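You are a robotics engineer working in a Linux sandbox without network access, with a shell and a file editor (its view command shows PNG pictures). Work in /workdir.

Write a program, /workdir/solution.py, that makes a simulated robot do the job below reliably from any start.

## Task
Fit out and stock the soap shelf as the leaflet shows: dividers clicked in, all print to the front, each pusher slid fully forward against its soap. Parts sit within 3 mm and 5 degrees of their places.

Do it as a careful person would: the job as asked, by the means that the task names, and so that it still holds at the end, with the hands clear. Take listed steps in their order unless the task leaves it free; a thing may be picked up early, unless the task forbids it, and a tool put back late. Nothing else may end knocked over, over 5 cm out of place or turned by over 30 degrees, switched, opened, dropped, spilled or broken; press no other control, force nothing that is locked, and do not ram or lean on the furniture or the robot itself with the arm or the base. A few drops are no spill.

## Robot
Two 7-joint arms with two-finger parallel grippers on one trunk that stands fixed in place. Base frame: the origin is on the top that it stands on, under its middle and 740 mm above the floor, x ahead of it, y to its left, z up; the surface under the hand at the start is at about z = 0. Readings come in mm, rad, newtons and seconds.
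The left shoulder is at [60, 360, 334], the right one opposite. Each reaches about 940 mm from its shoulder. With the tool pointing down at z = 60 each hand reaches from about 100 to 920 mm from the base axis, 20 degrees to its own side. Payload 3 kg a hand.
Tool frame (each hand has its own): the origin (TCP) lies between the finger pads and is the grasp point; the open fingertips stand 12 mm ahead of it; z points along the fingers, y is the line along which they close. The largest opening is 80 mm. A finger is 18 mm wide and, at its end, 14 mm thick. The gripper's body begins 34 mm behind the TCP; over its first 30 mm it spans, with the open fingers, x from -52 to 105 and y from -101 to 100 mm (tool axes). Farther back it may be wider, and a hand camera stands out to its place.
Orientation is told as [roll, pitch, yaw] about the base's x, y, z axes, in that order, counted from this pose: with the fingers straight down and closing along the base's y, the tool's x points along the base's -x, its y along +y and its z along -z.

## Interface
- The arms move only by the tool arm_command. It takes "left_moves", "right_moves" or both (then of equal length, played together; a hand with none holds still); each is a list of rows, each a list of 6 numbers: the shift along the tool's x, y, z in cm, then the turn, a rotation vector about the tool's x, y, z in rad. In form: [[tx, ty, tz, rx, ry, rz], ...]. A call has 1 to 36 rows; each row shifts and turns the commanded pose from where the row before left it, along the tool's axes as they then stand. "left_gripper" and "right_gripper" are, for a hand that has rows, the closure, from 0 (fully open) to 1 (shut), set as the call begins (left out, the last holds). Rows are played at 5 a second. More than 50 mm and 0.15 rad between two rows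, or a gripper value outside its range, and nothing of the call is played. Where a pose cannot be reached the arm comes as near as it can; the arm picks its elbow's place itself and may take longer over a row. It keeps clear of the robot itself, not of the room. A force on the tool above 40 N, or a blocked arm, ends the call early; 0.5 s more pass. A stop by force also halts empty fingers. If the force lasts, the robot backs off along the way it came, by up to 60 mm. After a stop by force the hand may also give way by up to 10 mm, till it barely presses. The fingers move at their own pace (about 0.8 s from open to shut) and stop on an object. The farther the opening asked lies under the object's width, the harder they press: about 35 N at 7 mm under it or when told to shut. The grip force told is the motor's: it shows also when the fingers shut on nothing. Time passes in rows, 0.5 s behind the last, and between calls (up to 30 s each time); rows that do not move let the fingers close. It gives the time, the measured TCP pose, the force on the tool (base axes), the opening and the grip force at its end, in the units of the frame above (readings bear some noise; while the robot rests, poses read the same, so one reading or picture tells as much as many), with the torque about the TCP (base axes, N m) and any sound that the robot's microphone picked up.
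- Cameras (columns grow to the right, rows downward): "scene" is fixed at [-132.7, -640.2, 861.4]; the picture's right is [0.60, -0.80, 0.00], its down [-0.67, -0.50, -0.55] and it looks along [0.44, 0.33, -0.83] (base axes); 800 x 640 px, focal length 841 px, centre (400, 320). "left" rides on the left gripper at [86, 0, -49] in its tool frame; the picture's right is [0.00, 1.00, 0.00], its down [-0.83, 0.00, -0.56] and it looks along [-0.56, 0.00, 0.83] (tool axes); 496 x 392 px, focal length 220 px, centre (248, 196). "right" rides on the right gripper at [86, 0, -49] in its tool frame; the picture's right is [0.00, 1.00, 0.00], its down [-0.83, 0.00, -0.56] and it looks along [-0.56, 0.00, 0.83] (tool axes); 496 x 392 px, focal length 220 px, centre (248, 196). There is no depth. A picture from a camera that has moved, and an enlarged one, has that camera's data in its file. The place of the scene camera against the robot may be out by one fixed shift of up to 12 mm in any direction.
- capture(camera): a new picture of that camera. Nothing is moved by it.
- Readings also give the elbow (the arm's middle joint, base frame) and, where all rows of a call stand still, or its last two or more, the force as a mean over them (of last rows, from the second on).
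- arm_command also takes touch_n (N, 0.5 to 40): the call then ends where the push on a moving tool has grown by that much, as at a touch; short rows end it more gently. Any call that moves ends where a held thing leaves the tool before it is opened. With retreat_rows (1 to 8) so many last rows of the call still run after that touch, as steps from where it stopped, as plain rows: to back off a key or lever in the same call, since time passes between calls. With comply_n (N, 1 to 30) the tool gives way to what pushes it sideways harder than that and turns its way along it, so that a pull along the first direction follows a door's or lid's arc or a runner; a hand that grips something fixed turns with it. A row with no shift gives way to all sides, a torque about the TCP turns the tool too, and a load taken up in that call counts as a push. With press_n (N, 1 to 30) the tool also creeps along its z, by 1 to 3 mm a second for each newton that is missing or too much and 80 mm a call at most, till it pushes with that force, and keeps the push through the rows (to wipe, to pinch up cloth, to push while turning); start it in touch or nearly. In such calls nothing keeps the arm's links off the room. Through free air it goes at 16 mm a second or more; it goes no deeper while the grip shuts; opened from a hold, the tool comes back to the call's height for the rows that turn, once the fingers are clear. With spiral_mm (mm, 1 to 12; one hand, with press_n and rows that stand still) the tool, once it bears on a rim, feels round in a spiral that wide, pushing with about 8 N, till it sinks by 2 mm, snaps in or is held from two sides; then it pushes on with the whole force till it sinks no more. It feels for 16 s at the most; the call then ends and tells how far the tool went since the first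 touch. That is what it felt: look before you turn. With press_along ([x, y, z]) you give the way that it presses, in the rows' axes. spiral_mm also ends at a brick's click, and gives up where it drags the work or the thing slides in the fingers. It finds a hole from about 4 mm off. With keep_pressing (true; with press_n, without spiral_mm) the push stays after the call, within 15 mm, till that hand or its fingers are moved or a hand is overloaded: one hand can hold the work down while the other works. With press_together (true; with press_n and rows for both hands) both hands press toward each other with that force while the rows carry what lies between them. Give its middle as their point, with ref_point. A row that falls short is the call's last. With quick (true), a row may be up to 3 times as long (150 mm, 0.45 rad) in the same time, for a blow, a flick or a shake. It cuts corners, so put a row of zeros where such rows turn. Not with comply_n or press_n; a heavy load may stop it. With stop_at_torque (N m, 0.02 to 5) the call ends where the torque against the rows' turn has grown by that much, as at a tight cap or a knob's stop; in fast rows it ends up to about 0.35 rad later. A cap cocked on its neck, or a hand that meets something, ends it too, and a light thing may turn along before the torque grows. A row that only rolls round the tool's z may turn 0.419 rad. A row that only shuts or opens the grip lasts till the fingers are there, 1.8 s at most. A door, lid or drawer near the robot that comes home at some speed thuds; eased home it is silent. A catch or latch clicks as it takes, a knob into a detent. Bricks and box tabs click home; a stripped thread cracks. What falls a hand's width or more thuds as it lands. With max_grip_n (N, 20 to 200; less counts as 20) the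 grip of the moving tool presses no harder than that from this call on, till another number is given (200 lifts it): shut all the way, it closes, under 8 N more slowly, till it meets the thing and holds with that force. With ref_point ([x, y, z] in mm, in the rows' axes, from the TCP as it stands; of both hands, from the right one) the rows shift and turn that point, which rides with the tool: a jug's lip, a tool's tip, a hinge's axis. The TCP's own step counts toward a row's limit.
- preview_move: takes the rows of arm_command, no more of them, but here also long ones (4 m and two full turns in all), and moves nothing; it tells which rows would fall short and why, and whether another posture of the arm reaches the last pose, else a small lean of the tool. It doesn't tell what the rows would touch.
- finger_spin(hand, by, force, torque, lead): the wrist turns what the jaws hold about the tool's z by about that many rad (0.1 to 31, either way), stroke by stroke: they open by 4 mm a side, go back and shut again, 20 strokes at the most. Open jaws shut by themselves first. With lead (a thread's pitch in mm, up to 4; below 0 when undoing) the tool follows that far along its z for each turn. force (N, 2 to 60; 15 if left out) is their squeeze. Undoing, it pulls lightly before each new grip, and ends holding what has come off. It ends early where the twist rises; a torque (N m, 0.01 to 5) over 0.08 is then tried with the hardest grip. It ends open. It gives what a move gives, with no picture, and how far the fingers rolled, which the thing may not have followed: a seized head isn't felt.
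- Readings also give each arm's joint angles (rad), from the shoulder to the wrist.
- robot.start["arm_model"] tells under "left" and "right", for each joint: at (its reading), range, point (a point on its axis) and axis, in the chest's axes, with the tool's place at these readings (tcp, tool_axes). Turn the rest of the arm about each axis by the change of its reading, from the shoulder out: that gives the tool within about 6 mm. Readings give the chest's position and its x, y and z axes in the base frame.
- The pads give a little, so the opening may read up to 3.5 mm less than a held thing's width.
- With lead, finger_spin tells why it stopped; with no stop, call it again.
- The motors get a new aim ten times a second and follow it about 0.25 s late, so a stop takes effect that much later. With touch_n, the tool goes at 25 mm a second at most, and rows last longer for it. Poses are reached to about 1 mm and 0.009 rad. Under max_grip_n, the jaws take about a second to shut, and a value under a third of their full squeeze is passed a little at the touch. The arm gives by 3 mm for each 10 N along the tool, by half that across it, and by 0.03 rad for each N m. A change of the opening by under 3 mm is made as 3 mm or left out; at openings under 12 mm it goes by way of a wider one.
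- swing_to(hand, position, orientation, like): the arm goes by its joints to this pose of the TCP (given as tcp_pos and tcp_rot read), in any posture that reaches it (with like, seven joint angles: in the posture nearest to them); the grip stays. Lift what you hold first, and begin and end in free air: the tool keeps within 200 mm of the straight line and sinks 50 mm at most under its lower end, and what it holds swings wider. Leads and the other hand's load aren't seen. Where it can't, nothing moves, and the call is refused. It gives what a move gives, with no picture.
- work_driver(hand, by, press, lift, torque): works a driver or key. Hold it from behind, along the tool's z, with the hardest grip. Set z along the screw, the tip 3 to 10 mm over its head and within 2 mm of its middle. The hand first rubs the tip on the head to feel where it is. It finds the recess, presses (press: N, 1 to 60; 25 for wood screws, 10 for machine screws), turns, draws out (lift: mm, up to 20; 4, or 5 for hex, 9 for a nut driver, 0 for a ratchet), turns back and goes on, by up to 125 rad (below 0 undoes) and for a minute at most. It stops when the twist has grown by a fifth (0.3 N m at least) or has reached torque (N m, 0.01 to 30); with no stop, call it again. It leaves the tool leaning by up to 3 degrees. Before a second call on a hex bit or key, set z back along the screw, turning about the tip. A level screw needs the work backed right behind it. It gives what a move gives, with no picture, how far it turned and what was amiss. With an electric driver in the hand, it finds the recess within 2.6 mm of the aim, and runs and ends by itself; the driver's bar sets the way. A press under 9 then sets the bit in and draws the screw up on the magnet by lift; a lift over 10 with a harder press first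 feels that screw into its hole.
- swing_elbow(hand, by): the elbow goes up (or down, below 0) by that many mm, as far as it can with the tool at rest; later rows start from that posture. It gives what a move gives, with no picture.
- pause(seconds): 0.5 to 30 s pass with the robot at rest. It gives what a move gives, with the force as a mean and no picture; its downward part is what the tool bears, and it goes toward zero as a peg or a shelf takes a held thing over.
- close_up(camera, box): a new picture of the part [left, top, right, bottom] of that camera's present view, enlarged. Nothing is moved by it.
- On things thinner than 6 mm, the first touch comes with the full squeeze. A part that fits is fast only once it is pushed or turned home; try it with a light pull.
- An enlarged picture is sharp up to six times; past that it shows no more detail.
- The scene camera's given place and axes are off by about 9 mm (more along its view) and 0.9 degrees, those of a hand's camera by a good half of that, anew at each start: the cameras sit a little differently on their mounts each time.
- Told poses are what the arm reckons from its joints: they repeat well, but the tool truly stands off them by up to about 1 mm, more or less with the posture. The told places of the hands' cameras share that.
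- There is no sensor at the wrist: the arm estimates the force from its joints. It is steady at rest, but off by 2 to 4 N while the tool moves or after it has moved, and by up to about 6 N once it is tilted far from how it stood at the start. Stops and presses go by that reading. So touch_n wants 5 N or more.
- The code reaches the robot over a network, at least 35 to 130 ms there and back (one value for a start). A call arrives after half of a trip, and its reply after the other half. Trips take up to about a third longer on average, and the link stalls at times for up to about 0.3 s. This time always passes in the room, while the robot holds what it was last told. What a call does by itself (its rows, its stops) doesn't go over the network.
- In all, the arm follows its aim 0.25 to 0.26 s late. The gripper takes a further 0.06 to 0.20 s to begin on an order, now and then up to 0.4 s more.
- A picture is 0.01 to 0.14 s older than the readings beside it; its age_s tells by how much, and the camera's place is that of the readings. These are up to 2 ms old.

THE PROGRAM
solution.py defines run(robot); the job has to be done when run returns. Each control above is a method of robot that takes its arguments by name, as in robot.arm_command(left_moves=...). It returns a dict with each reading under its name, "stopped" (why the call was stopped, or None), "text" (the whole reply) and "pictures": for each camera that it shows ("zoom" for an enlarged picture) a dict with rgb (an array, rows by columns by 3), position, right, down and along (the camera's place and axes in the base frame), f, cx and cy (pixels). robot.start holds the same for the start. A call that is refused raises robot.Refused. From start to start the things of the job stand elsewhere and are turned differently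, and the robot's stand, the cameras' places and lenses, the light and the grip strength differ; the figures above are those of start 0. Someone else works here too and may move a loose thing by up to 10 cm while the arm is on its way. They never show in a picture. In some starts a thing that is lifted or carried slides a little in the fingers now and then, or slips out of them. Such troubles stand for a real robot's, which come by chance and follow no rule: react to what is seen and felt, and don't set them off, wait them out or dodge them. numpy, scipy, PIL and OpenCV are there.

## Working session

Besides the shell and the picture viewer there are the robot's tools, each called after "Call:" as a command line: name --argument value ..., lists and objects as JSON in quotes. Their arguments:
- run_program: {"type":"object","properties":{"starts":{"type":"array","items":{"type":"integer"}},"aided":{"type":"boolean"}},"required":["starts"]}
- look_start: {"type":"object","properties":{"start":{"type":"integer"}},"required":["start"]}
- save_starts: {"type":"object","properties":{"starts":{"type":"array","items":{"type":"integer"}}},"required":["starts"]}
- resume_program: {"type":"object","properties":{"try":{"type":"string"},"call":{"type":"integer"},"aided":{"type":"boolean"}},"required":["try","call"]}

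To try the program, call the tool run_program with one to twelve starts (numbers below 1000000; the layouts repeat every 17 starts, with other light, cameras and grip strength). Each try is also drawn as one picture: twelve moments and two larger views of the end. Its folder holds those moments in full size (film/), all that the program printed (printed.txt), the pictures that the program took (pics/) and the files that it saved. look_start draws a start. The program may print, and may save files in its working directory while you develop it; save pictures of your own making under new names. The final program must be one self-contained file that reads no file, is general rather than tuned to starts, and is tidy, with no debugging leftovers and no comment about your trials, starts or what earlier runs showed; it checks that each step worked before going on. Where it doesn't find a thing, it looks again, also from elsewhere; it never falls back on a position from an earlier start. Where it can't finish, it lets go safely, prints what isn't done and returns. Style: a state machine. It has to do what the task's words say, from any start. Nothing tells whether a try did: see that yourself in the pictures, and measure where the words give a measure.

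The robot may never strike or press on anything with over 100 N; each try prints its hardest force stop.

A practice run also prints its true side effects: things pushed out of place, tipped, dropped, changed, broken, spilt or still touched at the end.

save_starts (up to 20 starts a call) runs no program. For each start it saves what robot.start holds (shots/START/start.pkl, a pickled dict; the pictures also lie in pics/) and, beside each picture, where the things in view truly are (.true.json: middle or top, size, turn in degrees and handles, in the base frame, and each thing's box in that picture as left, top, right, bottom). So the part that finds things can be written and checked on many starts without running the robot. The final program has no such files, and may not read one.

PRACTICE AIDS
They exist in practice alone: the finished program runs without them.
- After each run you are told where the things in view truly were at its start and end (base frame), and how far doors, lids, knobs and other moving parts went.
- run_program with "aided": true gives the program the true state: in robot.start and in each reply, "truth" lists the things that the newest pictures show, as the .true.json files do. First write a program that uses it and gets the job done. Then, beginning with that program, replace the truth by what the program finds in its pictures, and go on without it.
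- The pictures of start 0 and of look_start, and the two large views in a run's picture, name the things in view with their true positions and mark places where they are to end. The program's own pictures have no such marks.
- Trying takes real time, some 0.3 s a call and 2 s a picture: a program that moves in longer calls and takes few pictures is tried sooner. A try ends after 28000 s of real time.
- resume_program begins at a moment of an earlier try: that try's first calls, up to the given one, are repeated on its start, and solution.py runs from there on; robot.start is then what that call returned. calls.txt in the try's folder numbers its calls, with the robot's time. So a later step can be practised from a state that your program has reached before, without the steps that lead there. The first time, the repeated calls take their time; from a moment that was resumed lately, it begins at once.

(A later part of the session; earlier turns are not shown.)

```bash
cd /workdir && ls -la src dev && wc -l src/*.py && cat build.py && cat src/0*.py src/10_geometry.py
```

```text
dev:
total 140
drwxr-xr-x 2 agent agent 4096 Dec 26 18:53 .
drwxr-xr-x 9 agent agent 4096 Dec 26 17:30 ..
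-rwxr-xr-x 1 agent agent  285 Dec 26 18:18 brief.sh
-rw-r--r-- 1 agent agent 1154 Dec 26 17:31 fake.py
-rw-r--r-- 1 agent agent 4911 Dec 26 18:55 hooks.py
-rw-r--r-- 1 agent agent 1098 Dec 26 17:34 meas.py
-rw-r--r-- 1 agent agent  882 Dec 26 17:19 mont.py
-rw-r--r-- 1 agent agent 1844 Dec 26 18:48 off.py
-rw-r--r-- 1 agent agent  433 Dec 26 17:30 show.py
-rw-r--r-- 1 agent agent  371 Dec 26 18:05 snap.py
-rw-r--r-- 1 agent agent  375 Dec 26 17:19 t1.py
-rw-r--r-- 1 agent agent 2053 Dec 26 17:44 t10.py
-rw-r--r-- 1 agent agent  708 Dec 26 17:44 t11.py
-rw-r--r-- 1 agent agent 1083 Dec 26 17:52 t12.py
-rw-r--r-- 1 agent agent  465 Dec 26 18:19 t13.py
-rw-r--r-- 1 agent agent  497 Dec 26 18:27 t14.py
-rw-r--r-- 1 agent agent 2932 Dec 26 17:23 t2.py
-rw-r--r-- 1 agent agent  272 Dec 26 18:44 t20.py
-rw-r--r-- 1 agent agent  210 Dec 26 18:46 t21.py
-rw-r--r-- 1 agent agent  325 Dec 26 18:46 t22.py
-rw-r--r-- 1 agent agent  561 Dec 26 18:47 t23.py
-rw-r--r-- 1 agent agent 1940 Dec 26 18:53 t24.py
-rw-r--r-- 1 agent agent 1065 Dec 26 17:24 t3.py
-rw-r--r-- 1 agent agent 2071 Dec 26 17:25 t4.py
-rw-r--r-- 1 agent agent  401 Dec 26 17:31 t5.py
-rw-r--r-- 1 agent agent  703 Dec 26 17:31 t6.py
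-rw-r--r-- 1 agent agent  230 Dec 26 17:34 t7.py
-rw-r--r-- 1 agent agent 1702 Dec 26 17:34 t8.py
-rw-r--r-- 1 agent agent 3007 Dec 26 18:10 t9.py
-rw-r--r-- 1 agent agent 1469 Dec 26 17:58 x1.py
-rw-r--r-- 1 agent agent 1702 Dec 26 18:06 x2.py
-rw-r--r-- 1 agent agent 2565 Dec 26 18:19 x3.py
-rw-r--r-- 1 agent agent 1780 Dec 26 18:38 x4.py
-rw-r--r-- 1 agent agent 2256 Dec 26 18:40 x5.py

src:
total 140
drwxr-xr-x 2 agent agent  4096 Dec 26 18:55 .
drwxr-xr-x 9 agent agent  4096 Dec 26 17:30 ..
-rw-r--r-- 1 agent agent   509 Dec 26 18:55 00_head.py
-rw-r--r-- 1 agent agent  3749 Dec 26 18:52 10_geometry.py
-rw-r--r-- 1 agent agent  6051 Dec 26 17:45 20_chain.py
-rw-r--r-- 1 agent agent  9796 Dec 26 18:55 30_shapes.py
-rw-r--r-- 1 agent agent 21047 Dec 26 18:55 40_vision.py
-rw-r--r-- 1 agent agent  7819 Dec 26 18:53 45_fallen.py
-rw-r--r-- 1 agent agent 13249 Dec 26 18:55 50_arms.py
-rw-r--r-- 1 agent agent 10994 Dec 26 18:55 60_scene.py
-rw-r--r-- 1 agent agent 12598 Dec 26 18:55 65_plans.py
-rw-r--r-- 1 agent agent 22836 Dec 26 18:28 70_job.py
-rw-r--r-- 1 agent agent    67 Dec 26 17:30 90_run.py
    18 src/00_head.py
   128 src/10_geometry.py
   119 src/20_chain.py
   218 src/30_shapes.py
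   398 src/40_vision.py
   126 src/45_fallen.py
   277 src/50_arms.py
   200 src/60_scene.py
   249 src/65_plans.py
   455 src/70_job.py
     5 src/90_run.py
  2193 total
import glob,sys,re
final=len(sys.argv)>1 and sys.argv[1]=='final'
parts=[open(f).read() for f in sorted(glob.glob('/workdir/src/*.py'))]
if final:
    s=''.join(l for l in ''.join(parts).splitlines(True) if not l.rstrip().endswith('# dev'))
else:
    s=''.join(parts)+open('/workdir/dev/hooks.py').read()+'\n'+'\n'.join(sys.argv[1:])+'\n'
compile(s,'solution.py','exec'); open('/workdir/solution.py','w').write(s); print(len(s.splitlines()),'lines')
"""Fit out and stock the soap shelf as its leaflet shows.

Lengths are in mm, poses are 4 x 4 matrices in the base frame. Every thing has its origin in the
middle of its foot, z up, and its print (if any) on the side that faces its own -x.
"""
import bisect
import collections
import copy
import functools
import itertools

import cv2
import numpy as np
from scipy import ndimage
from scipy.sparse.csgraph import dijkstra
from scipy.spatial.distance import cdist
from scipy.spatial.transform import Rotation


# ---------------------------------------------------------------------------------- geometry

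X, Y, Z = np.eye(3)
FINGERS_DOWN = np.diag([-1.0, 1.0, -1.0, 1.0])


def unit(v):
    return v / np.linalg.norm(v, axis=-1, keepdims=True)


def turn(axis, angle):
    """Rotation matrices about a unit axis, for one angle or an array of them."""
    k = np.cross(np.eye(3), axis)
    a = np.asarray(angle, float)[..., None, None]
    return np.eye(3) + np.sin(a) * k + (1 - np.cos(a)) * (k @ k)


def times(matrices, vectors):
    return (matrices @ vectors[..., None])[..., 0]


def frame(x=0.0, y=0.0, z=0.0, yaw=0.0, pitch=0.0, roll=0.0):
    pose = np.eye(4)
    pose[:3, :3] = turn(Z, yaw) @ turn(Y, pitch) @ turn(X, roll)
    pose[:3, 3] = x, y, z
    return pose


def nudge(step):
    """The pose of a shift and a rotation vector."""
    pose = np.eye(4)
    pose[:3, :3] = cv2.Rodrigues(np.asarray(step[3:6], float))[0]
    pose[:3, 3] = step[:3]
    return pose


def step_of(pose):
    return np.r_[pose[:3, 3], Rotation.from_matrix(pose[:3, :3]).as_rotvec()]


def inverse(pose):
    out = np.eye(4)
    out[:3, :3] = pose[:3, :3].T
    out[:3, 3] = -pose[:3, :3].T @ pose[:3, 3]
    return out


def apply(pose, points):
    return np.asarray(points, float) @ pose[:3, :3].T + pose[:3, 3]


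def between(a, b, share):
    pose = a @ nudge(np.r_[0, 0, 0, step_of(inverse(a) @ b)[3:] * share])
    pose[:3, 3] += (b[:3, 3] - a[:3, 3]) * share
    return pose


def raised(pose, dz):
    return frame(z=dz) @ pose


def yaw_of(pose):
    return np.arctan2(pose[1, 0], pose[0, 0])


def angles_of(pose):
    """Roll, pitch and yaw."""
    yaw = yaw_of(pose)
    rest = turn(Z, -yaw) @ pose[:3, :3]
    return [np.arctan2(-rest[1, 2], rest[1, 1]), np.arctan2(-rest[2, 0], rest[0, 0]), yaw]


def on_table(pose):
    return frame(*pose[:2, 3], 0, yaw_of(pose))


def upright(pose):
    return pose[2, 2] > 0.998


def apart(a, b):
    """Distance and angle between two poses."""
    step = step_of(inverse(a) @ b)
    return np.linalg.norm(step[:3]), np.linalg.norm(step[3:])


def orthonormal(matrix):
    u, _, vt = np.linalg.svd(matrix)
    return u @ vt


def ramp(value, nothing, full):
    return np.clip((value - nothing) / (full - nothing), 0, 1)


class Solids:
    """Blocks (x0, x1, y0, y1, z0, z1), each given with the pose of its frame."""

    def __init__(self, posed_blocks):
        poses = np.array([inverse(pose) for pose, _ in posed_blocks], np.float32)
        blocks = np.array([block for _, block in posed_blocks], np.float32)
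        self.rot = poses[:, :3, :3].reshape(-1, 3).T
        self.shift = (poses[:, :3, 3] - (blocks[:, 0::2] + blocks[:, 1::2]) / 2)
        self.half = (blocks[:, 1::2] - blocks[:, 0::2]) / 2

    def local(self, points):
        flat = np.asarray(points, np.float32) @ self.rot
        return flat.reshape(*flat.shape[:-1], len(self.half), 3) + self.shift

    def gaps(self, points):
        """Signed distance of each point from each block."""
        x, y, z = np.moveaxis(abs(self.local(points)) - self.half, -1, 0)
        outside = np.maximum(x, 0) ** 2 + np.maximum(y, 0) ** 2 + np.maximum(z, 0) ** 2
        return np.sqrt(outside) + np.minimum(np.maximum(np.maximum(x, y), z), 0)

    def distance(self, points):
        return self.gaps(points).min(-1)

    def hide(self, points, eye):
        """Which of the points cannot be seen from the eye."""
        start = self.local(points)
        ray = self.local(eye) - start
        ray[abs(ray) < 1e-6] = 1e-6
        a, b = (0.3 - self.half - start) / ray, (self.half - 0.3 - start) / ray
        enter, leave = np.minimum(a, b).max(-1), np.maximum(a, b).min(-1)
        return ((leave > np.maximum(enter, 0)) & (enter < 1)).any(-1)
```

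```bash
cd /workdir && cat src/2*.py src/30_shapes.py
```

```text
# -------------------------------------------------------------------------------- kinematics

def angle_about(axis, a, b):
    return np.arctan2(np.cross(a, b) @ axis, (a * b).sum(-1) - (a @ axis) * (b @ axis))


def two_turns(outer, inner, a, b, branch):
    """Angles about two crossing axes that carry the vectors a to b; NaN where there are none."""
    c = outer @ inner
    p, q = b @ outer, a @ inner
    u, v = (p - c * q) / (1 - c * c), (q - c * p) / (1 - c * c)
    w2 = ((a * a).sum(-1) - u * u - v * v - 2 * u * v * c) / (1 - c * c)
    w = branch * np.sqrt(np.where(w2 >= 0, w2, np.nan))
    middle = u[:, None] * outer + v[:, None] * inner + w[:, None] * np.cross(outer, inner)
    return angle_about(outer, middle, b), angle_about(inner, a, middle)


class Chain:
    """One arm's joints, and its links as a set of balls. Works on many postures at once."""

    def __init__(self, start, side):
        model = start['arm_model'][side]
        chest = np.array(start['chest axes'], float).T
        origin = np.array(start['chest position'], float)
        self.at = np.array(model['at'])
        self.low, self.high = np.array(model['range']).T
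        self.point = np.array(model['point']) @ chest.T + origin
        self.axis = unit(np.array(model['axis']) @ chest.T)
        self.tool = np.eye(4)
        self.tool[:3, :3] = orthonormal(chest @ np.array(model['tool_axes']).T)
        self.tool[:3, 3] = chest @ model['tcp'] + origin
        self.shoulder = self.point[1]
        s, e, w, f = self.point[[1, 3, 4, 6]]
        a = self.axis.copy()
        a[0::2] *= np.sign(a[0] @ Z)
        balls = [(0, s - 72 * a[1], 58), (0, s - 40 * a[1] - 75 * Z, 58),
                 (1, s + 72 * a[1], 58), (1, s + 40 * a[1] + 75 * a[2], 58),
                 (1, s + 160 * a[2], 58), (2, s + 240 * a[2], 60),
                 (2, e + 55 * a[3], 62), (3, e - 55 * a[3], 62), (3, w - 300 * a[4], 60),
                 (4, w - 230 * a[4], 56), (4, w - 160 * a[4] + 55 * a[5], 48),
                 (4, w - 85 * a[4] + 85 * a[5], 42), (4, w + 80 * a[5], 52), (4, w, 52),
                 (5, f - 140 * a[6], 50), (5, f - 90 * a[6], 47), (6, f - 38 * a[6], 47)]
        self.ball_link = np.array([b[0] for b in balls])
        self.ball_centre = np.array([b[1] for b in balls])
        self.ball_radius = np.array([b[2] for b in balls], float)

    def links(self, q):
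        """How each link has moved since the model's posture: rotations and shifts."""
        rot, shift = np.tile(np.eye(3), (len(q), 1, 1)), np.zeros((len(q), 3))
        rots, shifts = [], []
        for j in range(7):
            joint = turn(self.axis[j], q[:, j] - self.at[j])
            shift = shift + times(rot, self.point[j] - joint @ self.point[j])
            rot = rot @ joint
            rots.append(rot)
            shifts.append(shift)
        return np.stack(rots, 1), np.stack(shifts, 1)

    def tool_pose(self, q):
        rot, shift = self.links(q[None])
        pose = np.eye(4)
        pose[:3, :3], pose[:3, 3] = rot[0, 6], shift[0, 6]
        return pose @ self.tool

    def balls(self, q, on_tool):
        """Centres and radii of the arm's balls, followed by those given in the tool frame."""
        rot, shift = self.links(q)
        link = np.r_[self.ball_link, np.full(len(on_tool), 6)]
        centre = np.r_[self.ball_centre, apply(self.tool, on_tool[:, :3])]
        return times(rot[:, link], centre) + shift[:, link], np.r_[self.ball_radius, on_tool[:, 3]]

    def solve(self, pose, count=120):
        """All postures that reach a pose, for so many angles of the last joint."""
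        s, e, w, k = self.point[1], self.point[3], self.point[4], self.axis
        last = np.linspace(self.low[6], self.high[6], count) - self.at[6]
        moved = pose @ inverse(self.tool)
        undo = turn(k[6], -last)
        rot = moved[:3, :3] @ undo
        shift = apply(moved, self.point[6] - undo @ self.point[6])
        fore, upper = w - e, s - e
        cos = fore @ fore + upper @ upper - ((rot @ w + shift - s) ** 2).sum(1)
        cos /= 2 * np.linalg.norm(fore) * np.linalg.norm(upper)
        t4 = angle_about(k[3], fore, upper) - np.arccos(np.where(abs(cos) <= 1, cos, np.nan))
        elbow = turn(k[3], t4)
        found = []
        for wrist, shoulder in itertools.product((1, -1), repeat=2):
            t5, t6 = two_turns(k[4], k[5], times(rot.swapaxes(1, 2), s - shift) - w,
                               times(elbow.swapaxes(1, 2), upper) - fore, wrist)
            arm = rot @ (elbow @ turn(k[4], t5) @ turn(k[5], t6)).swapaxes(1, 2)
            t1, t2 = two_turns(k[0], k[1], np.tile(k[2], (count, 1)), arm @ k[2], shoulder)
            rest = (turn(k[0], t1) @ turn(k[1], t2)).swapaxes(1, 2) @ arm
            t3 = angle_about(k[2], k[3], rest @ k[3])
            found.append(np.column_stack([t1, t2, t3, t4, t5, t6, last]) + self.at)
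        q = np.concatenate(found)
        q = q[np.isfinite(q).all(1)]
        middle = (self.low + self.high) / 2
        q = (q - middle + np.pi) % (2 * np.pi) - np.pi + middle
        return q[self.slack(q).min(1) > 0]

    def slack(self, q):
        return np.minimum(q - self.low, self.high - q)

    def follow(self, q, pose):
        """The postures that rows lead to from q, by the least motion, and which of them arrive."""
        for _ in range(6):
            rot, shift = self.links(q)
            tip = rot[:, 6] @ self.tool[:3, 3] + shift[:, 6]
            off = pose[:3, :3] @ (rot[:, 6] @ self.tool[:3, :3]).swapaxes(1, 2)
            error = np.c_[(pose[:3, 3] - tip) / 1000, (off - off.swapaxes(1, 2))[:, (2, 0, 1), (1, 2, 0)] / 2]
            if abs(error).max() < 2e-4:
                break
            axes = times(rot, self.axis)
            levers = tip[:, None] - times(rot, self.point) - shift
            jac = np.concatenate([np.cross(axes, levers) / 1000, axes], 2)
            square = jac.swapaxes(1, 2) @ jac + 1e-5 * np.eye(6)
            q = q + (jac @ np.linalg.solve(square, error[..., None]))[..., 0]
        return q, abs(error).max(1) < 1e-3


# ------------------------------------------------------------------------ the things of the job

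FLAVOURS = ('rose', 'lemon', 'ocean')
LANE_Y = {'rose': 66.0, 'lemon': 0.0, 'ocean': -66.0}
DIVIDER_Y = (99.0, 33.0, -33.0, -99.0)
STOP_X, TICKET_X, SIGN_X = -77.3, -116.1, 83.0
LANE_FRONT = -72.0                 # where the first box of a lane stands against the rail
PUSHER_HOME = 50.3                 # the face of a pusher that is drawn back
STORED_Z, SEAT_Z = 4.0, 12.0       # the foot of a part in its holder, and in the shelf
RUNNER_Z, STRIP_Z, RAIL_Z = 16.0, 23.0, 27.0


def outline(x0, x1, y0, y1, z):
    corners = [(x0, y0, z), (x1, y0, z), (x1, y1, z), (x0, y1, z)]
    return list(zip(corners, corners[1:] + corners[:1]))


def opening(x, y, length, width, z):
    return outline(x - length / 2, x + length / 2, y - width / 2, y + width / 2, z)


def block_edges(x0, x1, y0, y1, z0, z1):
    posts = [((x, y, z0), (x, y, z1)) for x in (x0, x1) for y in (y0, y1)]
    return outline(x0, x1, y0, y1, z0) + outline(x0, x1, y0, y1, z1) + posts


def along_edges(edges, spacing):
    points, ways = [], []
    for a, b in np.array(edges, float):
        count = max(2, int(np.linalg.norm(b - a) / spacing))
        points.append(a + (b - a) * np.linspace(0, 1, count + 2)[1:-1, None])
        ways.append(np.tile(unit(b - a), (count, 1)))
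    return np.concatenate(points), np.concatenate(ways)


class Shape:
    """Blocks that fill a thing, and points along the edges by which it is recognised."""

    def __init__(self, blocks, edges=None, spacing=2.0):
        self.blocks = blocks
        self.low = np.min(blocks, 0)[0::2].astype(float)
        self.high = np.max(blocks, 0)[1::2].astype(float)
        self.bounds = np.column_stack([self.low, self.high]).ravel()
        self.height, self.middle = self.high[2], (self.low + self.high) / 2
        self.corners = np.array(list(itertools.product(*self.bounds.reshape(3, 2))))
        every_edge = sum((block_edges(*block) for block in blocks), [])
        self.hull = along_edges(every_edge, 6.0)[0]
        self.points, self.ways = along_edges(edges or every_edge, spacing)

    def placed(self, pose):
        return [(pose, block) for block in self.blocks]

    def skin(self):
        """Points spread over the faces, and the outward normals scaled by the area of each."""
        pitch, points, normals = np.sqrt(np.sort(self.high - self.low)[1:].prod()) / 8, [], []
        for block, axis, side in itertools.product(self.blocks, range(3), (0, 1)):
            limits = np.reshape(block, (3, 2))
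            counts = np.ceil(np.diff(limits)[:, 0] / pitch).astype(int)
            counts[axis] = 1
            axes = [np.linspace(*limits[k], 2 * counts[k] + 1)[1::2] for k in range(3)]
            axes[axis] = [limits[axis, side]]
            area = np.delete(np.diff(limits)[:, 0] / counts, axis).prod()
            points += itertools.product(*axes)
            normals += [np.eye(3)[axis] * area * (2 * side - 1)] * counts.prod()
        return np.float32(points), np.float32(normals)

    def foot(self, pose):
        """The height of the lowest point."""
        return apply(pose, self.hull)[:, 2].min()

    def flips(self, *axes):
        """The half turns about these axes through the middle, after no turn at all."""
        return [np.eye(4)] + [frame(*self.middle) @ nudge(np.r_[0, 0, 0, np.pi * axis])
                              @ frame(*-self.middle) for axis in axes]

    def balls(self):
        """Small balls (x, y, z, radius) that stand in for the thing while it is carried."""
        axes = [np.linspace(lo + 3, hi - 3, int((hi - lo) / 45) + 2) if hi - lo > 14 else [0.0]
                for lo, hi in zip(self.low, self.high)]
        grid = np.array(list(itertools.product(*axes)))
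        grid = grid[Solids(self.placed(np.eye(4))).distance(grid) < 1]
        return np.c_[grid, np.full(len(grid), 4.0)]


class Group:
    """Things that sit in the same holder, to be recognised like one shape."""

    def __init__(self, things):
        self.members = [(thing.shape, thing.seat) for thing in things]
        self.points = np.concatenate([apply(seat, s.points) for s, seat in self.members])
        self.ways = np.concatenate([s.ways @ seat[:3, :3].T for s, seat in self.members])

    def placed(self, pose):
        return sum((shape.placed(pose @ seat) for shape, seat in self.members), [])


def shelf_shape():
    blocks = [(-94, -72, -112, 112, 0, RAIL_Z), (72, 94, -112, 112, 0, RAIL_Z),
              (-125, -108, -112, 112, 0, STRIP_Z), (-125, 94, -114, 114, 0, SEAT_Z)]
    blocks += [(-72, 72, y + side - 3, y + side + 3, 0, RUNNER_Z)
               for y in LANE_Y.values() for side in (-20, 20)]
    edges = sum((outline(*b[:4], b[5]) for b in blocks[:3]), [])
    edges += opening(SIGN_X, 0, 4.45, 45.2, RAIL_Z)
    for x, y in itertools.product((-83, 83), DIVIDER_Y):
        edges += opening(x, y, 14.8, 12.7, RAIL_Z)
    for y in LANE_Y.values():
        edges += opening(STOP_X, y, 4.3, 45.1, RAIL_Z) + opening(TICKET_X, y, 4.0, 53.5, STRIP_Z)
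    return Shape(blocks, edges, 2.5)


def divider_shape():
    pegs = [(x - 7, x + 7, -6, 6, 0, 19) for x in (-83, 83)]
    edges = outline(-82, 82, -1.5, 1.5, 52)[0::2] + sum((block_edges(*p) for p in pegs), [])
    edges += [((x, y, 19), (x, y, 44)) for x in (-90, 90) for y in (-1.5, 1.5)]
    return Shape([(-90, 90, -1.5, 1.5, 15, 52), (-72, 72, -1.5, 1.5, 2, 16)] + pegs, edges, 1.5)


def plate_shape(width, height):
    """A plate with softened edges. Seen edge-on, only its corners tell where it is: they count most."""
    block = (-1.5, 1.5, -width / 2, width / 2, 0, height)
    corners = [((-0.8, y, z), (0.8, y, z)) for y in (0.27 - width / 2, width / 2 - 0.27)
               for z in (0.27, height - 0.27)]
    return Shape([block], [e for e in block_edges(*block) if e[0][0] == e[1][0]] + 5 * corners, 1.0)


def sign_shape():
    stem, bar = (-1.5, 1.5, -22, 22, 0, 103), (-1.5, 1.5, -100, 100, 103, 155)
    return Shape([stem, bar])


SHELF = shelf_shape()
DIVIDER = divider_shape()
SIGN = sign_shape()
STOP = plate_shape(44, 46)
TICKET = plate_shape(52, 33)
BOX = Shape([(-16, 16, -29, 29, 0, 88)])
PUSHER = Shape([(0, 3.7, -19.8, 19.8, 0, 69.5), (3.7, 19, -5.8, 5.8, 0, 61.5)])
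HOLDER = Shape([(-115, 115, -36, 36, 0, 16)])
RACK = Shape([(-95, -72, -70, 70, 0, 12), (72, 95, -70, 70, 0, 12), (-72, 72, -70, 70, 0, STORED_Z)])
STAND = Shape([(-30, 30, -50, 50, 0, 30)])
LEAFLET = Shape([(0, 4, -210, 210, 0, 297)], spacing=6.0)
LEAFLET_SEAT = frame(z=8, pitch=np.radians(30))
POST = Shape([(-46, 46, -46, 46, 0, 85), (-120, 78, -29, 29, 85, 105)])
BOOM = Shape([(-16, 16, -16, 16, 0, 1100)], spacing=500)
TABLE = frame(), (-300, 800, -900, 900, -50, 0)
ARM_BASE = Shape([(-154, 66, -88, 88, 0, 70), (-100, 58, -58, 58, 70, 140),
                  (-56, 56, -56, 56, 140, 240)])


@functools.lru_cache(maxsize=200)
def hand_shape(width, camera=True):
    blocks = [(-21, 21, -101, 101, -58, -34), (-32, 32, -101, 101, -100, -58),
              (-52, -28, -17, 17, -86, -47)]
    if camera:
        blocks += [(75, 112, -24, 24, -88, -45), (30, 76, -14, 14, -88, -62)]
    for side in (1, -1):
        blocks.append((-9, 9, *sorted(side * (width / 2 + np.array([0, 14]))), -12, 12))
        blocks.append((-12, 12, *sorted(side * (width / 2 + np.array([3, 26]))), -34, -12))
    return Shape(blocks, spacing=50.0)


def hand_balls(width):
    balls = [(0, y, -66, 32) for y in (-72, -36, 0, 36, 72)]
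    balls += [(91, 0, -67, 31), (52, 0, -75, 22), (-36, 0, -66, 24), (-15, -60, -135, 28)]
    for side in (1, -1):
        balls += [(0, side * (width / 2 + 7), 1, 13), (0, side * (width / 2 + 14), -22, 16)]
    return np.array(balls, float)


class Thing:
    """Something with a shape. It sits on the table, or in a host: a holder, the shelf or a hand."""

    def __init__(self, name, shape, seat, host=None, flavour=None):
        self.name, self.shape, self.flavour = name, shape, flavour
        self.seat, self.host = seat, host
        self.flips = shape.flips()     # the turns by which its pose may still be mistaken
        self.last_seen = []            # where it was before it went missing

    @property
    def pose(self):
        return self.seat if self.host is None else self.host.pose @ self.seat

    def held(self):
        return self.host is not None and not isinstance(self.host, Thing)

    def stands(self):
        """Whether its place is known and it is not in a hand."""
        return self.seat is not None and not self.held() and (self.host is None or self.host.stands())

    def put(self, pose, host):
        self.seat, self.host = pose if host is None else inverse(host.pose) @ pose, host

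    def middle(self):
        return apply(self.pose, self.shape.middle)

    def corners(self, margin):
        """The corners of a box that is so much larger than the thing."""
        corners = self.shape.corners
        return apply(self.pose, corners + margin * np.sign(corners - self.shape.middle))


def blocks_of(things):
    return sum((thing.shape.placed(thing.pose) for thing in things), [])


def gap(shape, poses, posed_shapes):
    """The least gap between a shape, at any of these poses, and other shapes."""
    solids = Solids(sum((other.placed(pose) for other, pose in posed_shapes), []))
    edges = np.concatenate([apply(pose, other.hull) for other, pose in posed_shapes])
    own, least = Solids(shape.placed(np.eye(4))), np.inf
    for pose in poses:
        local = apply(inverse(pose), edges)
        local = local[((local > shape.low - 15) & (local < shape.high + 15)).all(1)]
        least = min(least, solids.distance(apply(pose, shape.hull)).min(),
                    own.distance(local).min(initial=np.inf))
    return least
```

```bash
cd /workdir && cat src/40_vision.py
```

```text
# ------------------------------------------------------------------------------------ vision

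BEARINGS = np.arange(8) * np.pi / 8
TABLE_TINT = np.array([0.08, -0.2, 0.0], np.float32)
PAINTS = {   # from log(red / green), log(blue / green) and log brightness against the table
    'green': lambda u, v, l: ramp(u, -0.08, -0.16) * ramp(u, -0.5, -0.4) * ramp(v, -0.3, -0.45),
    'lemon': lambda u, v, l: (ramp(v, -0.5, -0.8) * ramp(u, -0.03, 0.04)
                              * ramp(u + 0.085 * v, 0.15, 0.09)),
    'rose': lambda u, v, l: ramp(u, 0.15, 0.3) * ramp(v, -0.15, -0.05),
    'ocean': lambda u, v, l: ramp(v - u, 0.42, 0.58),
    'orange': lambda u, v, l: ramp(u, 0.42, 0.55) * ramp(v, -0.42, -0.52),
    'red': lambda u, v, l: ramp(u, 0.4, 0.6) * ramp(v, -0.55, -0.45) * ramp(v, -0.08, -0.17),
    'white': lambda u, v, l: ramp(np.hypot(u + 0.02, v - 0.03), 0.2, 0.13) * ramp(l, -0.6, -0.4),
    'pale': lambda u, v, l: ramp(np.hypot(u, v + 0.03), 0.3, 0.2) * ramp(l, -1.0, -0.8),
    'slate': lambda u, v, l: (ramp(l, -0.15, -0.35) * ramp(v - u - 0.2 * l, -0.1, 0.0)
                              * ramp(v - u, 0.6, 0.45)),
    'dark': lambda u, v, l: ramp(l, -0.4, -0.7) * ramp(v - u, -0.3, -0.15) * ramp(v - u, 0.6, 0.45),
}


def log_colours(rgb):
    a = np.log(cv2.GaussianBlur(rgb.astype(np.float32), (0, 0), 0.9) + 6)
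    return np.dstack([a[..., 0] - a[..., 1], a[..., 2] - a[..., 1], a.mean(2)])


def sample(image, pixels):
    """Values of an image at an array of pixel positions."""
    flat = pixels.reshape(-1, 2).astype(np.float32)
    padded = np.resize(flat, (len(flat) // 4096 + 1, 4096, 2))
    values = cv2.remap(image, padded, None, cv2.INTER_LINEAR, borderMode=cv2.BORDER_REPLICATE)
    return values.reshape(-1, *image.shape[2:])[:len(flat)].reshape(
        pixels.shape[:-1] + image.shape[2:])


class Camera:
    """What is learnt about one hand camera: its seat on the hand and how it renders the table."""

    def __init__(self, picture):
        self.f, self.size = picture['f'], np.array(picture['rgb'].shape[1::-1])
        self.drawn = frame(86.0, 0.0, -49.0, pitch=-0.5975) @ frame(yaw=np.pi / 2)
        self.mount = self.drawn.copy()
        self.table = None

    def window(self, tool, points):
        """The smallest part of the present view, in its own proportions, that holds the points."""
        local = apply(inverse(tool @ self.mount), points)
        pixels = local[:, :2] / np.maximum(local[:, 2:], 1) * self.f + self.size / 2
        low, high = (np.clip(p, 0, self.size) for p in (pixels.min(0) - 8, pixels.max(0) + 8))
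        half = self.size / 2 * np.clip(((high - low) / self.size).max(), 1 / 6, 1)
        middle = np.clip((low + high) / 2, half, self.size - half)
        return [int(round(p)) for p in (*(middle - half), *(middle + half))]


class View:
    """One picture of a hand camera, with the pose of the hand and what stood in its way."""

    def __init__(self, picture, camera, tool_position, hands):
        self.camera, self.rgb, self.hands = camera, picture['rgb'], hands
        axes = orthonormal(np.column_stack([picture['right'], picture['down'], picture['along']]))
        self.tool = np.eye(4)
        self.tool[:3, :3], self.tool[:3, 3] = axes @ camera.drawn[:3, :3].T, tool_position
        self.f = picture['f']
        self.centre = np.array([picture['cx'], picture['cy']]) - 0.5
        self.size = np.array(self.rgb.shape[1::-1])
        self.cache = {}

    @property
    def pose(self):
        return self.tool @ self.camera.mount

    def project(self, points):
        """Pixels of points, and whether they lie within the picture."""
        local = apply(inverse(self.pose), points)
        depth = np.maximum(local[..., 2:], 1e-3)
        pixels = local[..., :2] / depth * self.f + self.centre
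        return pixels, ((pixels > 3) & (pixels < self.size - 4) & (depth > 15)).all(-1)

    def sees(self, points, blocks=()):
        pixels, inside = self.project(points)
        inside[inside] = ~Solids(self.hands + list(blocks)).hide(points[inside], self.pose[:3, 3])
        return pixels, inside

    def cue(self, name):
        """A picture of how much each pixel looks like a paint, or one derived from the colours."""
        if name not in self.cache:
            self.cache[name] = self.make_cue(name)
        return self.cache[name]

    def make_cue(self, name):
        if name == 'soft':
            return np.sqrt(cv2.GaussianBlur(self.rgb.astype(np.float32), (0, 0), 0.7) + 4)
        if name == 'edges':
            gx, gy = (cv2.Sobel(self.cue('soft'), -1, *d) / 8 for d in ((1, 0), (0, 1)))
            slopes = [gx * np.float32(np.cos(a)) + gy * np.float32(np.sin(a)) for a in BEARINGS]
            strength = np.sqrt([cv2.transform(s * s, np.ones((1, 3))) for s in slopes])
            return np.tanh(np.maximum(strength - 0.5 * np.roll(strength, 4, 0), 0) / 0.4)
        if name == 'tint':
            return log_colours(self.rgb) - self.camera.table + TABLE_TINT
        if name == 'open':
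            v, u = np.mgrid[:self.size[1]:8, :self.size[0]:8]
            rays = np.dstack([(np.dstack([u, v]) - self.centre) / self.f, np.ones(u.shape)])
            hidden = Solids(self.hands).hide(apply(self.pose, rays * 300), self.pose[:3, 3])
            hidden = cv2.resize(np.float32(hidden), tuple(map(int, self.size)))
            return np.float32(cv2.dilate(hidden, np.ones((9, 9))) == 0)
        if name == 'ridge':
            light = np.ascontiguousarray(self.cue('tint')[..., 2])
            peak = cv2.morphologyEx(light, cv2.MORPH_TOPHAT, np.ones((7, 7)))
            return ramp(peak, 0.05, 0.2) * self.cue('white') * ramp(light, -0.1, 0.1)
        if name == 'patches':
            slope = sum(cv2.Sobel(self.cue('soft'), -1, *d) ** 2 for d in ((1, 0), (0, 1))).sum(2)
            return ndimage.label(slope < max(2.5, 7 * np.median(slope)))[0]
        if name.startswith('whole '):
            paint = self.cue(name[6:])
            closed = cv2.morphologyEx(paint, cv2.MORPH_CLOSE, np.ones((5, 5)))
            return np.maximum(closed, np.float32(ndimage.binary_fill_holes(closed > 0.4)))
        if name == 'flavour':
            return np.maximum.reduce([self.cue(paint) for paint in FLAVOURS])
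        return np.float32(PAINTS[name](*np.moveaxis(self.cue('tint'), -1, 0)))

    def render(self, blocks):
        """For each pixel the depth of the nearest of the blocks, and its number (-1 for none)."""
        depth, number = np.full(self.size[::-1], 1e4, np.float32), np.full(self.size[::-1], -1)
        for k, (pose, block) in enumerate(blocks):
            seat = inverse(self.pose) @ pose
            corners = apply(seat, list(itertools.product(*np.reshape(block, (3, 2)))))
            pixels = corners[:, :2] / np.maximum(corners[:, 2:], 1) * self.f + self.centre
            (u0, v0), (u1, v1) = np.clip([pixels.min(0), pixels.max(0) + 2], 0, self.size).astype(int)
            if corners[:, 2].max() > 1 and u0 < u1 and v0 < v1:
                u, v = ((np.arange(a, b, dtype=np.float32) - np.float32(c)) / np.float32(self.f)
                        for a, b, c in zip((u0, v0), (u1, v1), self.centre))
                enter, leave = 0, depth[v0:v1, u0:u1]
                for axis, eye, limits in zip(np.float32(seat[:3, :3].T), inverse(seat)[:3, 3],
                                             np.reshape(block, (3, 2))):
                    ray = axis[0] * u + axis[1] * v[:, None] + (axis[2] + np.float32(1e-6))
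                    a, b = (np.float32(limit - eye) / ray for limit in limits)
                    enter, leave = np.maximum(enter, np.minimum(a, b)), np.minimum(leave, np.maximum(a, b))
                hit = enter < leave
                depth[v0:v1, u0:u1][hit], number[v0:v1, u0:u1][hit] = enter[hit], k
        return depth, number

    def edges_near(self, tolerance):
        """For each bearing, a picture of the edges across it, widened by so many pixels."""
        size = 2 * int(tolerance) + 1
        return np.array([cv2.blur(cv2.dilate(layer, np.ones((size, size), np.uint8)), (size, size))
                         for layer in self.cue('edges')])

    def learn_table(self):
        """Take the table's colour from a wide view of it."""
        points = np.mgrid[100:500:10, -600:600:10, 0:1].reshape(3, -1).T.astype(float)
        pixels, seen = self.sees(points)
        self.camera.table = np.median(sample(log_colours(self.rgb), pixels[seen]), 0)


class Ground:
    """A grid over a part of the table, in which upright things are looked for."""

    def __init__(self, x0, x1, y0, y1, cell):
        self.cell = cell
        self.xy = np.moveaxis(np.mgrid[x0:x1:cell, y0:y1:cell], 0, -1).astype(float)

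    def column(self, views, cue, heights):
        """How well each cell could carry a column of that look, judged by all the views."""
        layers = []
        for z in heights:
            points = np.dstack([self.xy, np.full(self.xy.shape[:2], z)])
            total, count = np.zeros((2, *self.xy.shape[:2]), np.float32)
            for view in views:
                pixels, inside = view.project(points)
                clear = sample(view.cue('open'), pixels[inside])
                total[inside] += clear * sample(view.cue(cue), pixels[inside])
                count[inside] += clear
            layers.append(total / np.maximum(count, 1))
        return (np.min(layers, 0) + np.mean(layers, 0)) / 2

    def stencil(self, rectangles, yaw, rim):
        """Weights that reward a footprint and punish the rim around it."""
        reach = int((np.hypot(*abs(np.array(rectangles)).reshape(-1, 2, 2).max((0, 2))) + rim)
                    / self.cell) + 2
        xy = np.moveaxis(np.mgrid[-reach:reach + 1, -reach:reach + 1], 0, -1) * self.cell
        x, y = np.moveaxis(xy @ turn(Z, yaw)[:2, :2], -1, 0)
        out = np.min([np.maximum(np.maximum(x0 - x, x - x1), np.maximum(y0 - y, y - y1))
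                      for x0, x1, y0, y1 in rectangles], 0)
        inner = ramp(out, self.cell / 2, -self.cell / 2)
        outer = ramp(out, rim / 3, rim / 2) * ramp(out, rim + self.cell, rim)
        return np.float32(inner / inner.sum() - outer / outer.sum())

    def spots(self, footprints, rim, yaws, count, spacing, allowed=None):
        """The places, as (score, pose), where footprints (column, rectangles) fit best."""
        best, best_yaw = np.full(self.xy.shape[:2], -1.0), np.zeros(self.xy.shape[:2])
        for yaw in yaws:
            score = np.mean([cv2.filter2D(column, -1, self.stencil(rectangles, yaw, rim),
                                          borderType=cv2.BORDER_CONSTANT)
                             for column, rectangles in footprints], 0)
            best_yaw[score > best] = yaw
            best = np.maximum(best, score)
        if allowed is not None:
            best[~allowed] = -1
        found = []
        for _ in range(count):
            cell = np.unravel_index(best.argmax(), best.shape)
            found.append((best[cell], frame(*self.xy[cell], 0, best_yaw[cell])))
            best[np.linalg.norm(self.xy - self.xy[cell], axis=-1) < spacing] = -1
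        return found

    def clear_of(self, blocks, margin, z=20):
        points = np.dstack([self.xy, np.full(self.xy.shape[:2], z)])
        return Solids(blocks).distance(points) > margin


class Trace:
    """The edge points of a shape that one view can see, and the picture's edges across them."""

    def __init__(self, view, shape, pose, blocks, pivot):
        self.view, self.seat = view, inverse(view.pose) @ pose
        pixels, seen = view.sees(apply(pose, shape.points), shape.placed(pose) + blocks)
        self.points, self.pixels = shape.points[seen], pixels[seen]
        self.kind = abs(shape.ways[seen]).argmax(1)
        local = apply(self.seat, self.points)
        slope = local[:, :2] / local[:, 2:]
        way = shape.ways[seen] @ self.seat[:3, :3].T
        self.along = unit(way[:, :2] - slope * way[:, 2:] + 1e-9)
        self.across = self.along[:, ::-1] * (-1, 1)
        pull = np.c_[self.across, -(self.across * slope).sum(1)] @ self.seat[:3, :3]
        pull *= view.f / local[:, 2:]
        self.levers = self.points - pivot
        self.jacobian = np.c_[pull, np.cross(self.levers, pull)]

    def worth(self, chosen, changes, edges):
        """How much edge the chosen points meet after each of many changes of the pose."""
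        levers = self.levers[chosen]
        motion = np.concatenate([np.tile(np.eye(3)[:, None], (1, len(levers), 1)),
                                 np.cross(np.eye(3)[:, None], levers)]) @ self.seat[:3, :3].T
        local = np.float32(apply(self.seat, self.points[chosen])) + (
            np.float32(changes) @ np.float32(motion).reshape(6, -1)).reshape(len(changes), -1, 3)
        scale = np.float32(self.view.f) / np.maximum(local[..., 2], 1)
        u, v = (np.clip(local[..., k] * scale + (self.view.centre[k] + 0.5), 0,
                        self.view.size[k] - 1).astype(int) for k in (0, 1))
        bearing = np.arctan2(self.across[chosen, 1], self.across[chosen, 0])
        return edges[np.rint(bearing / BEARINGS[1]).astype(int) % 8, v, u]

    def nearest(self, reach):
        """Offset in pixels of the likeliest edge from each point, and whether there is one."""
        offsets = np.arange(-reach - 2, reach + 2.25, 0.5)
        line = self.pixels[:, None] + offsets[:, None] * self.across[:, None]
        values = sum(sample(self.view.cue('soft'), line + k * self.along[:, None])
                     for k in (-1.5, 0, 1.5)) / 3
        strength = np.linalg.norm(values[:, 4:] - values[:, :-4], axis=2) / 2
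        offsets, middle = offsets[3:-3], strength[:, 1:-1]
        peaks = middle * ((middle >= strength[:, 2:]) & (middle >= strength[:, :-2]))
        best = (np.sqrt(peaks) * np.exp(-(offsets / reach) ** 2)).argmax(1)
        a, b, c = (strength[np.arange(len(best)), best + k] for k in range(3))
        fine = np.clip((a - c) / np.minimum(2 * (a - 2 * b + c), -1e-6), -1, 1)
        return offsets[best] + fine / 2, peaks[np.arange(len(best)), best] > 0.12


def fair_weights(traces):
    """Weights of the edge points by which the short edges count about as much as the long ones."""
    kind = np.concatenate([t.kind for t in traces])
    weights = 1 / (np.bincount(kind)[kind] + 0.1 * len(kind))
    return weights / weights.sum()


def robust_step(jacobian, error, spread, drift, floor=0.3):
    """The change that explains the errors best while the whole change stays within the spread."""
    step = np.zeros(len(spread))
    for _ in range(5):
        rest = error - jacobian @ step
        noise = max(floor, 1.5 * np.median(abs(rest)))
        weight = 1 / (1 + (rest / noise / 2) ** 2) ** 2 / (3 * noise) ** 2
        normal = jacobian.T @ (jacobian * weight[:, None]) + np.diag(1 / spread ** 2)
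        step = np.linalg.solve(normal, jacobian.T @ (weight * error) - drift / spread ** 2)
    return step


class Fit:
    """The pose near a guess at which a shape's edges lie on those of the pictures.

    The spread tells how far off the guess may be: three shifts and three turns in the shape's
    axes, about the pivot. Support is the share of visible edge points that found their edge.
    """

    def __init__(self, views, shape, guess, spread, blocks=(), pivot=(0, 0, 0)):
        self.views, self.shape, self.guess = views, shape, guess
        self.blocks, self.pivot = list(blocks), np.array(pivot, float)
        self.spread = np.maximum(np.array(spread, float), 1e-5)
        self.change, self.support, self.marks = np.zeros(6), 0.0, []
        self.visible = sum(len(trace.points) for trace in self.traces())
        if self.visible:
            self.search()
            for reach in (3, 2, 2):
                self.refine(reach)

    @property
    def pose(self):
        return self.guess @ frame(*self.pivot) @ nudge(self.change) @ frame(*-self.pivot)

    def traces(self):
        traces = [Trace(v, self.shape, self.pose, self.blocks, self.pivot) for v in self.views]
        traces = [t for t in traces if len(t.points)]
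        return traces if sum(len(t.points) for t in traces) > 12 else []

    def search(self):
        """Try many poses within the spread, keeping the best while the tolerance narrows."""
        random, traces = np.random.default_rng(0), self.traces()
        swings = [np.percentile(np.linalg.norm(t.jacobian * self.spread, axis=1), 80) for t in traces]
        weights = fair_weights(traces)
        drawn = np.bincount(random.choice(len(weights), 400, p=weights), minlength=len(weights))
        drawn = np.split(drawn, np.cumsum([len(t.points) for t in traces]))
        tries = random.uniform(-1, 1, (1500, 6)) * self.spread
        tries[0] = 0
        scan = np.linspace(-1, 1, 81)[:, None] * self.spread
        for share in (1 / 8, 1 / 16, 1 / 32, 1 / 64, 1 / 128):
            score = -0.5 * ((tries / self.spread) ** 2).sum(1)
            for trace, swing, count in zip(traces, swings, drawn):
                if count.any():
                    edges = trace.view.edges_near(min(swing * share + 0.5, 20))
                    score += trace.worth(count > 0, tries, edges) @ count[count > 0]
            best = tries[np.argsort(-score)[:20]]
            if max(swings) * share < 0.5:
                break
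            near = best.repeat(40, 0) + random.normal(0, share, (800, 6)) * self.spread
            lines = [np.where(np.arange(6) == axis, scan, best[0]) for axis in range(6)]
            tries = np.clip(np.concatenate([best, near, *lines]), -self.spread, self.spread)
        self.change = best[0]

    def refine(self, reach):
        traces = self.traces()
        found = [t.nearest(reach) for t in traces]
        if sum(good.sum() for _, good in found) < 8:
            self.support = 0.0
            return
        self.marks = [(t.view, t.points[good], t.across[good],
                       t.pixels[good] + offset[good, None] * t.across[good])
                      for t, (offset, good) in zip(traces, found)]
        jacobian = np.concatenate([t.jacobian for t in traces])
        offset, good = (np.concatenate(part) for part in zip(*found))
        step = robust_step(jacobian[good], offset[good], self.spread / 2, self.change)
        self.change += step
        self.support = fair_weights(traces) @ (good & (abs(offset - jacobian @ step) < 1.3))


def calibrate(camera, shelf, marks):
    """Settle the camera's seat and the shelf's pose on edge marks from several hand poses."""
    spread = np.array([5, 5, 12, 0.01, 0.01, 0.01, 30, 30, 0.3, 0.2])

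    def errors(x):
        camera.mount = camera.drawn @ nudge(x[:6])
        pose = shelf @ frame(*x[6:])
        return np.concatenate([((pixels - view.project(apply(pose, points))[0]) * across).sum(1)
                               for view, points, across, pixels in marks])

    x = np.r_[step_of(inverse(camera.drawn) @ camera.mount), 0, 0, -shelf[2, 3], 0]
    shelf, x[8] = raised(shelf, -shelf[2, 3]), 0
    for _ in range(3):
        error = errors(x)
        jacobian = np.column_stack([(error - errors(x + d)) / 1e-4 for d in np.eye(10) * 1e-4])
        x += robust_step(jacobian / 3, error / 3, spread, x, floor=0.6)
    return shelf @ frame(*x[6:]), np.median(abs(errors(x)))


FRONT = frame(pitch=-np.pi / 2)
PRINTS = {   # the middle of the telling part of the print, facing along z, and its half sizes
    BOX: (frame(z=BOX.height), 9, 23),
    TICKET: (frame(-1.5, -13, 22) @ FRONT, 8, 10.5),
    SIGN: (frame(-1.5, 0, 129) @ FRONT, 11, 80),
}


def word_picture(flavour):
    ink = np.zeros((80, 400), np.uint8)
    cv2.putText(ink, flavour.upper(), (10, 60), cv2.FONT_HERSHEY_DUPLEX, 2, 255, 7)
    left, top, width, height = cv2.boundingRect(ink)
    word = np.float32(ink[top:top + height, left:left + width]) * (-1 if flavour == 'lemon' else 1)
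    return cv2.GaussianBlur(cv2.resize(word, (68, 15), interpolation=cv2.INTER_AREA), (0, 0), 0.9)


def read_print(views, part, pose, blocks):
    """How well the pictures show a part's print as it would be at this pose; NaN if out of sight.

    A box is known by the name on its top, a ticket by its white label, the sign by its letters.
    """
    middle, height, width = PRINTS[part.shape]
    face, scores = pose @ middle, []
    x, y = np.mgrid[height:-height:-0.5, width:-width:-0.5]
    points = apply(face, np.dstack([x, y, 0 * x]))
    for view in views:
        slant = unit(view.pose[:3, 3] - face[:3, 3]) @ face[:3, 2]
        if slant > 0.3 and view.sees(points[::5, ::5].reshape(-1, 3), blocks)[1].mean() > 0.8:
            pixels = view.project(points)[0]
            if part.shape is BOX:
                lid = sample(view.cue('soft').sum(2), pixels)
                scores.append(cv2.matchTemplate(lid, word_picture(part.flavour),
                                                cv2.TM_CCOEFF_NORMED).max())
            else:
                pale = sample(view.cue('pale'), pixels).mean()
                scores.append(min(1.0, pale * (3 if part.shape is SIGN else 1.3)))
    return max(scores, default=np.nan)
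```

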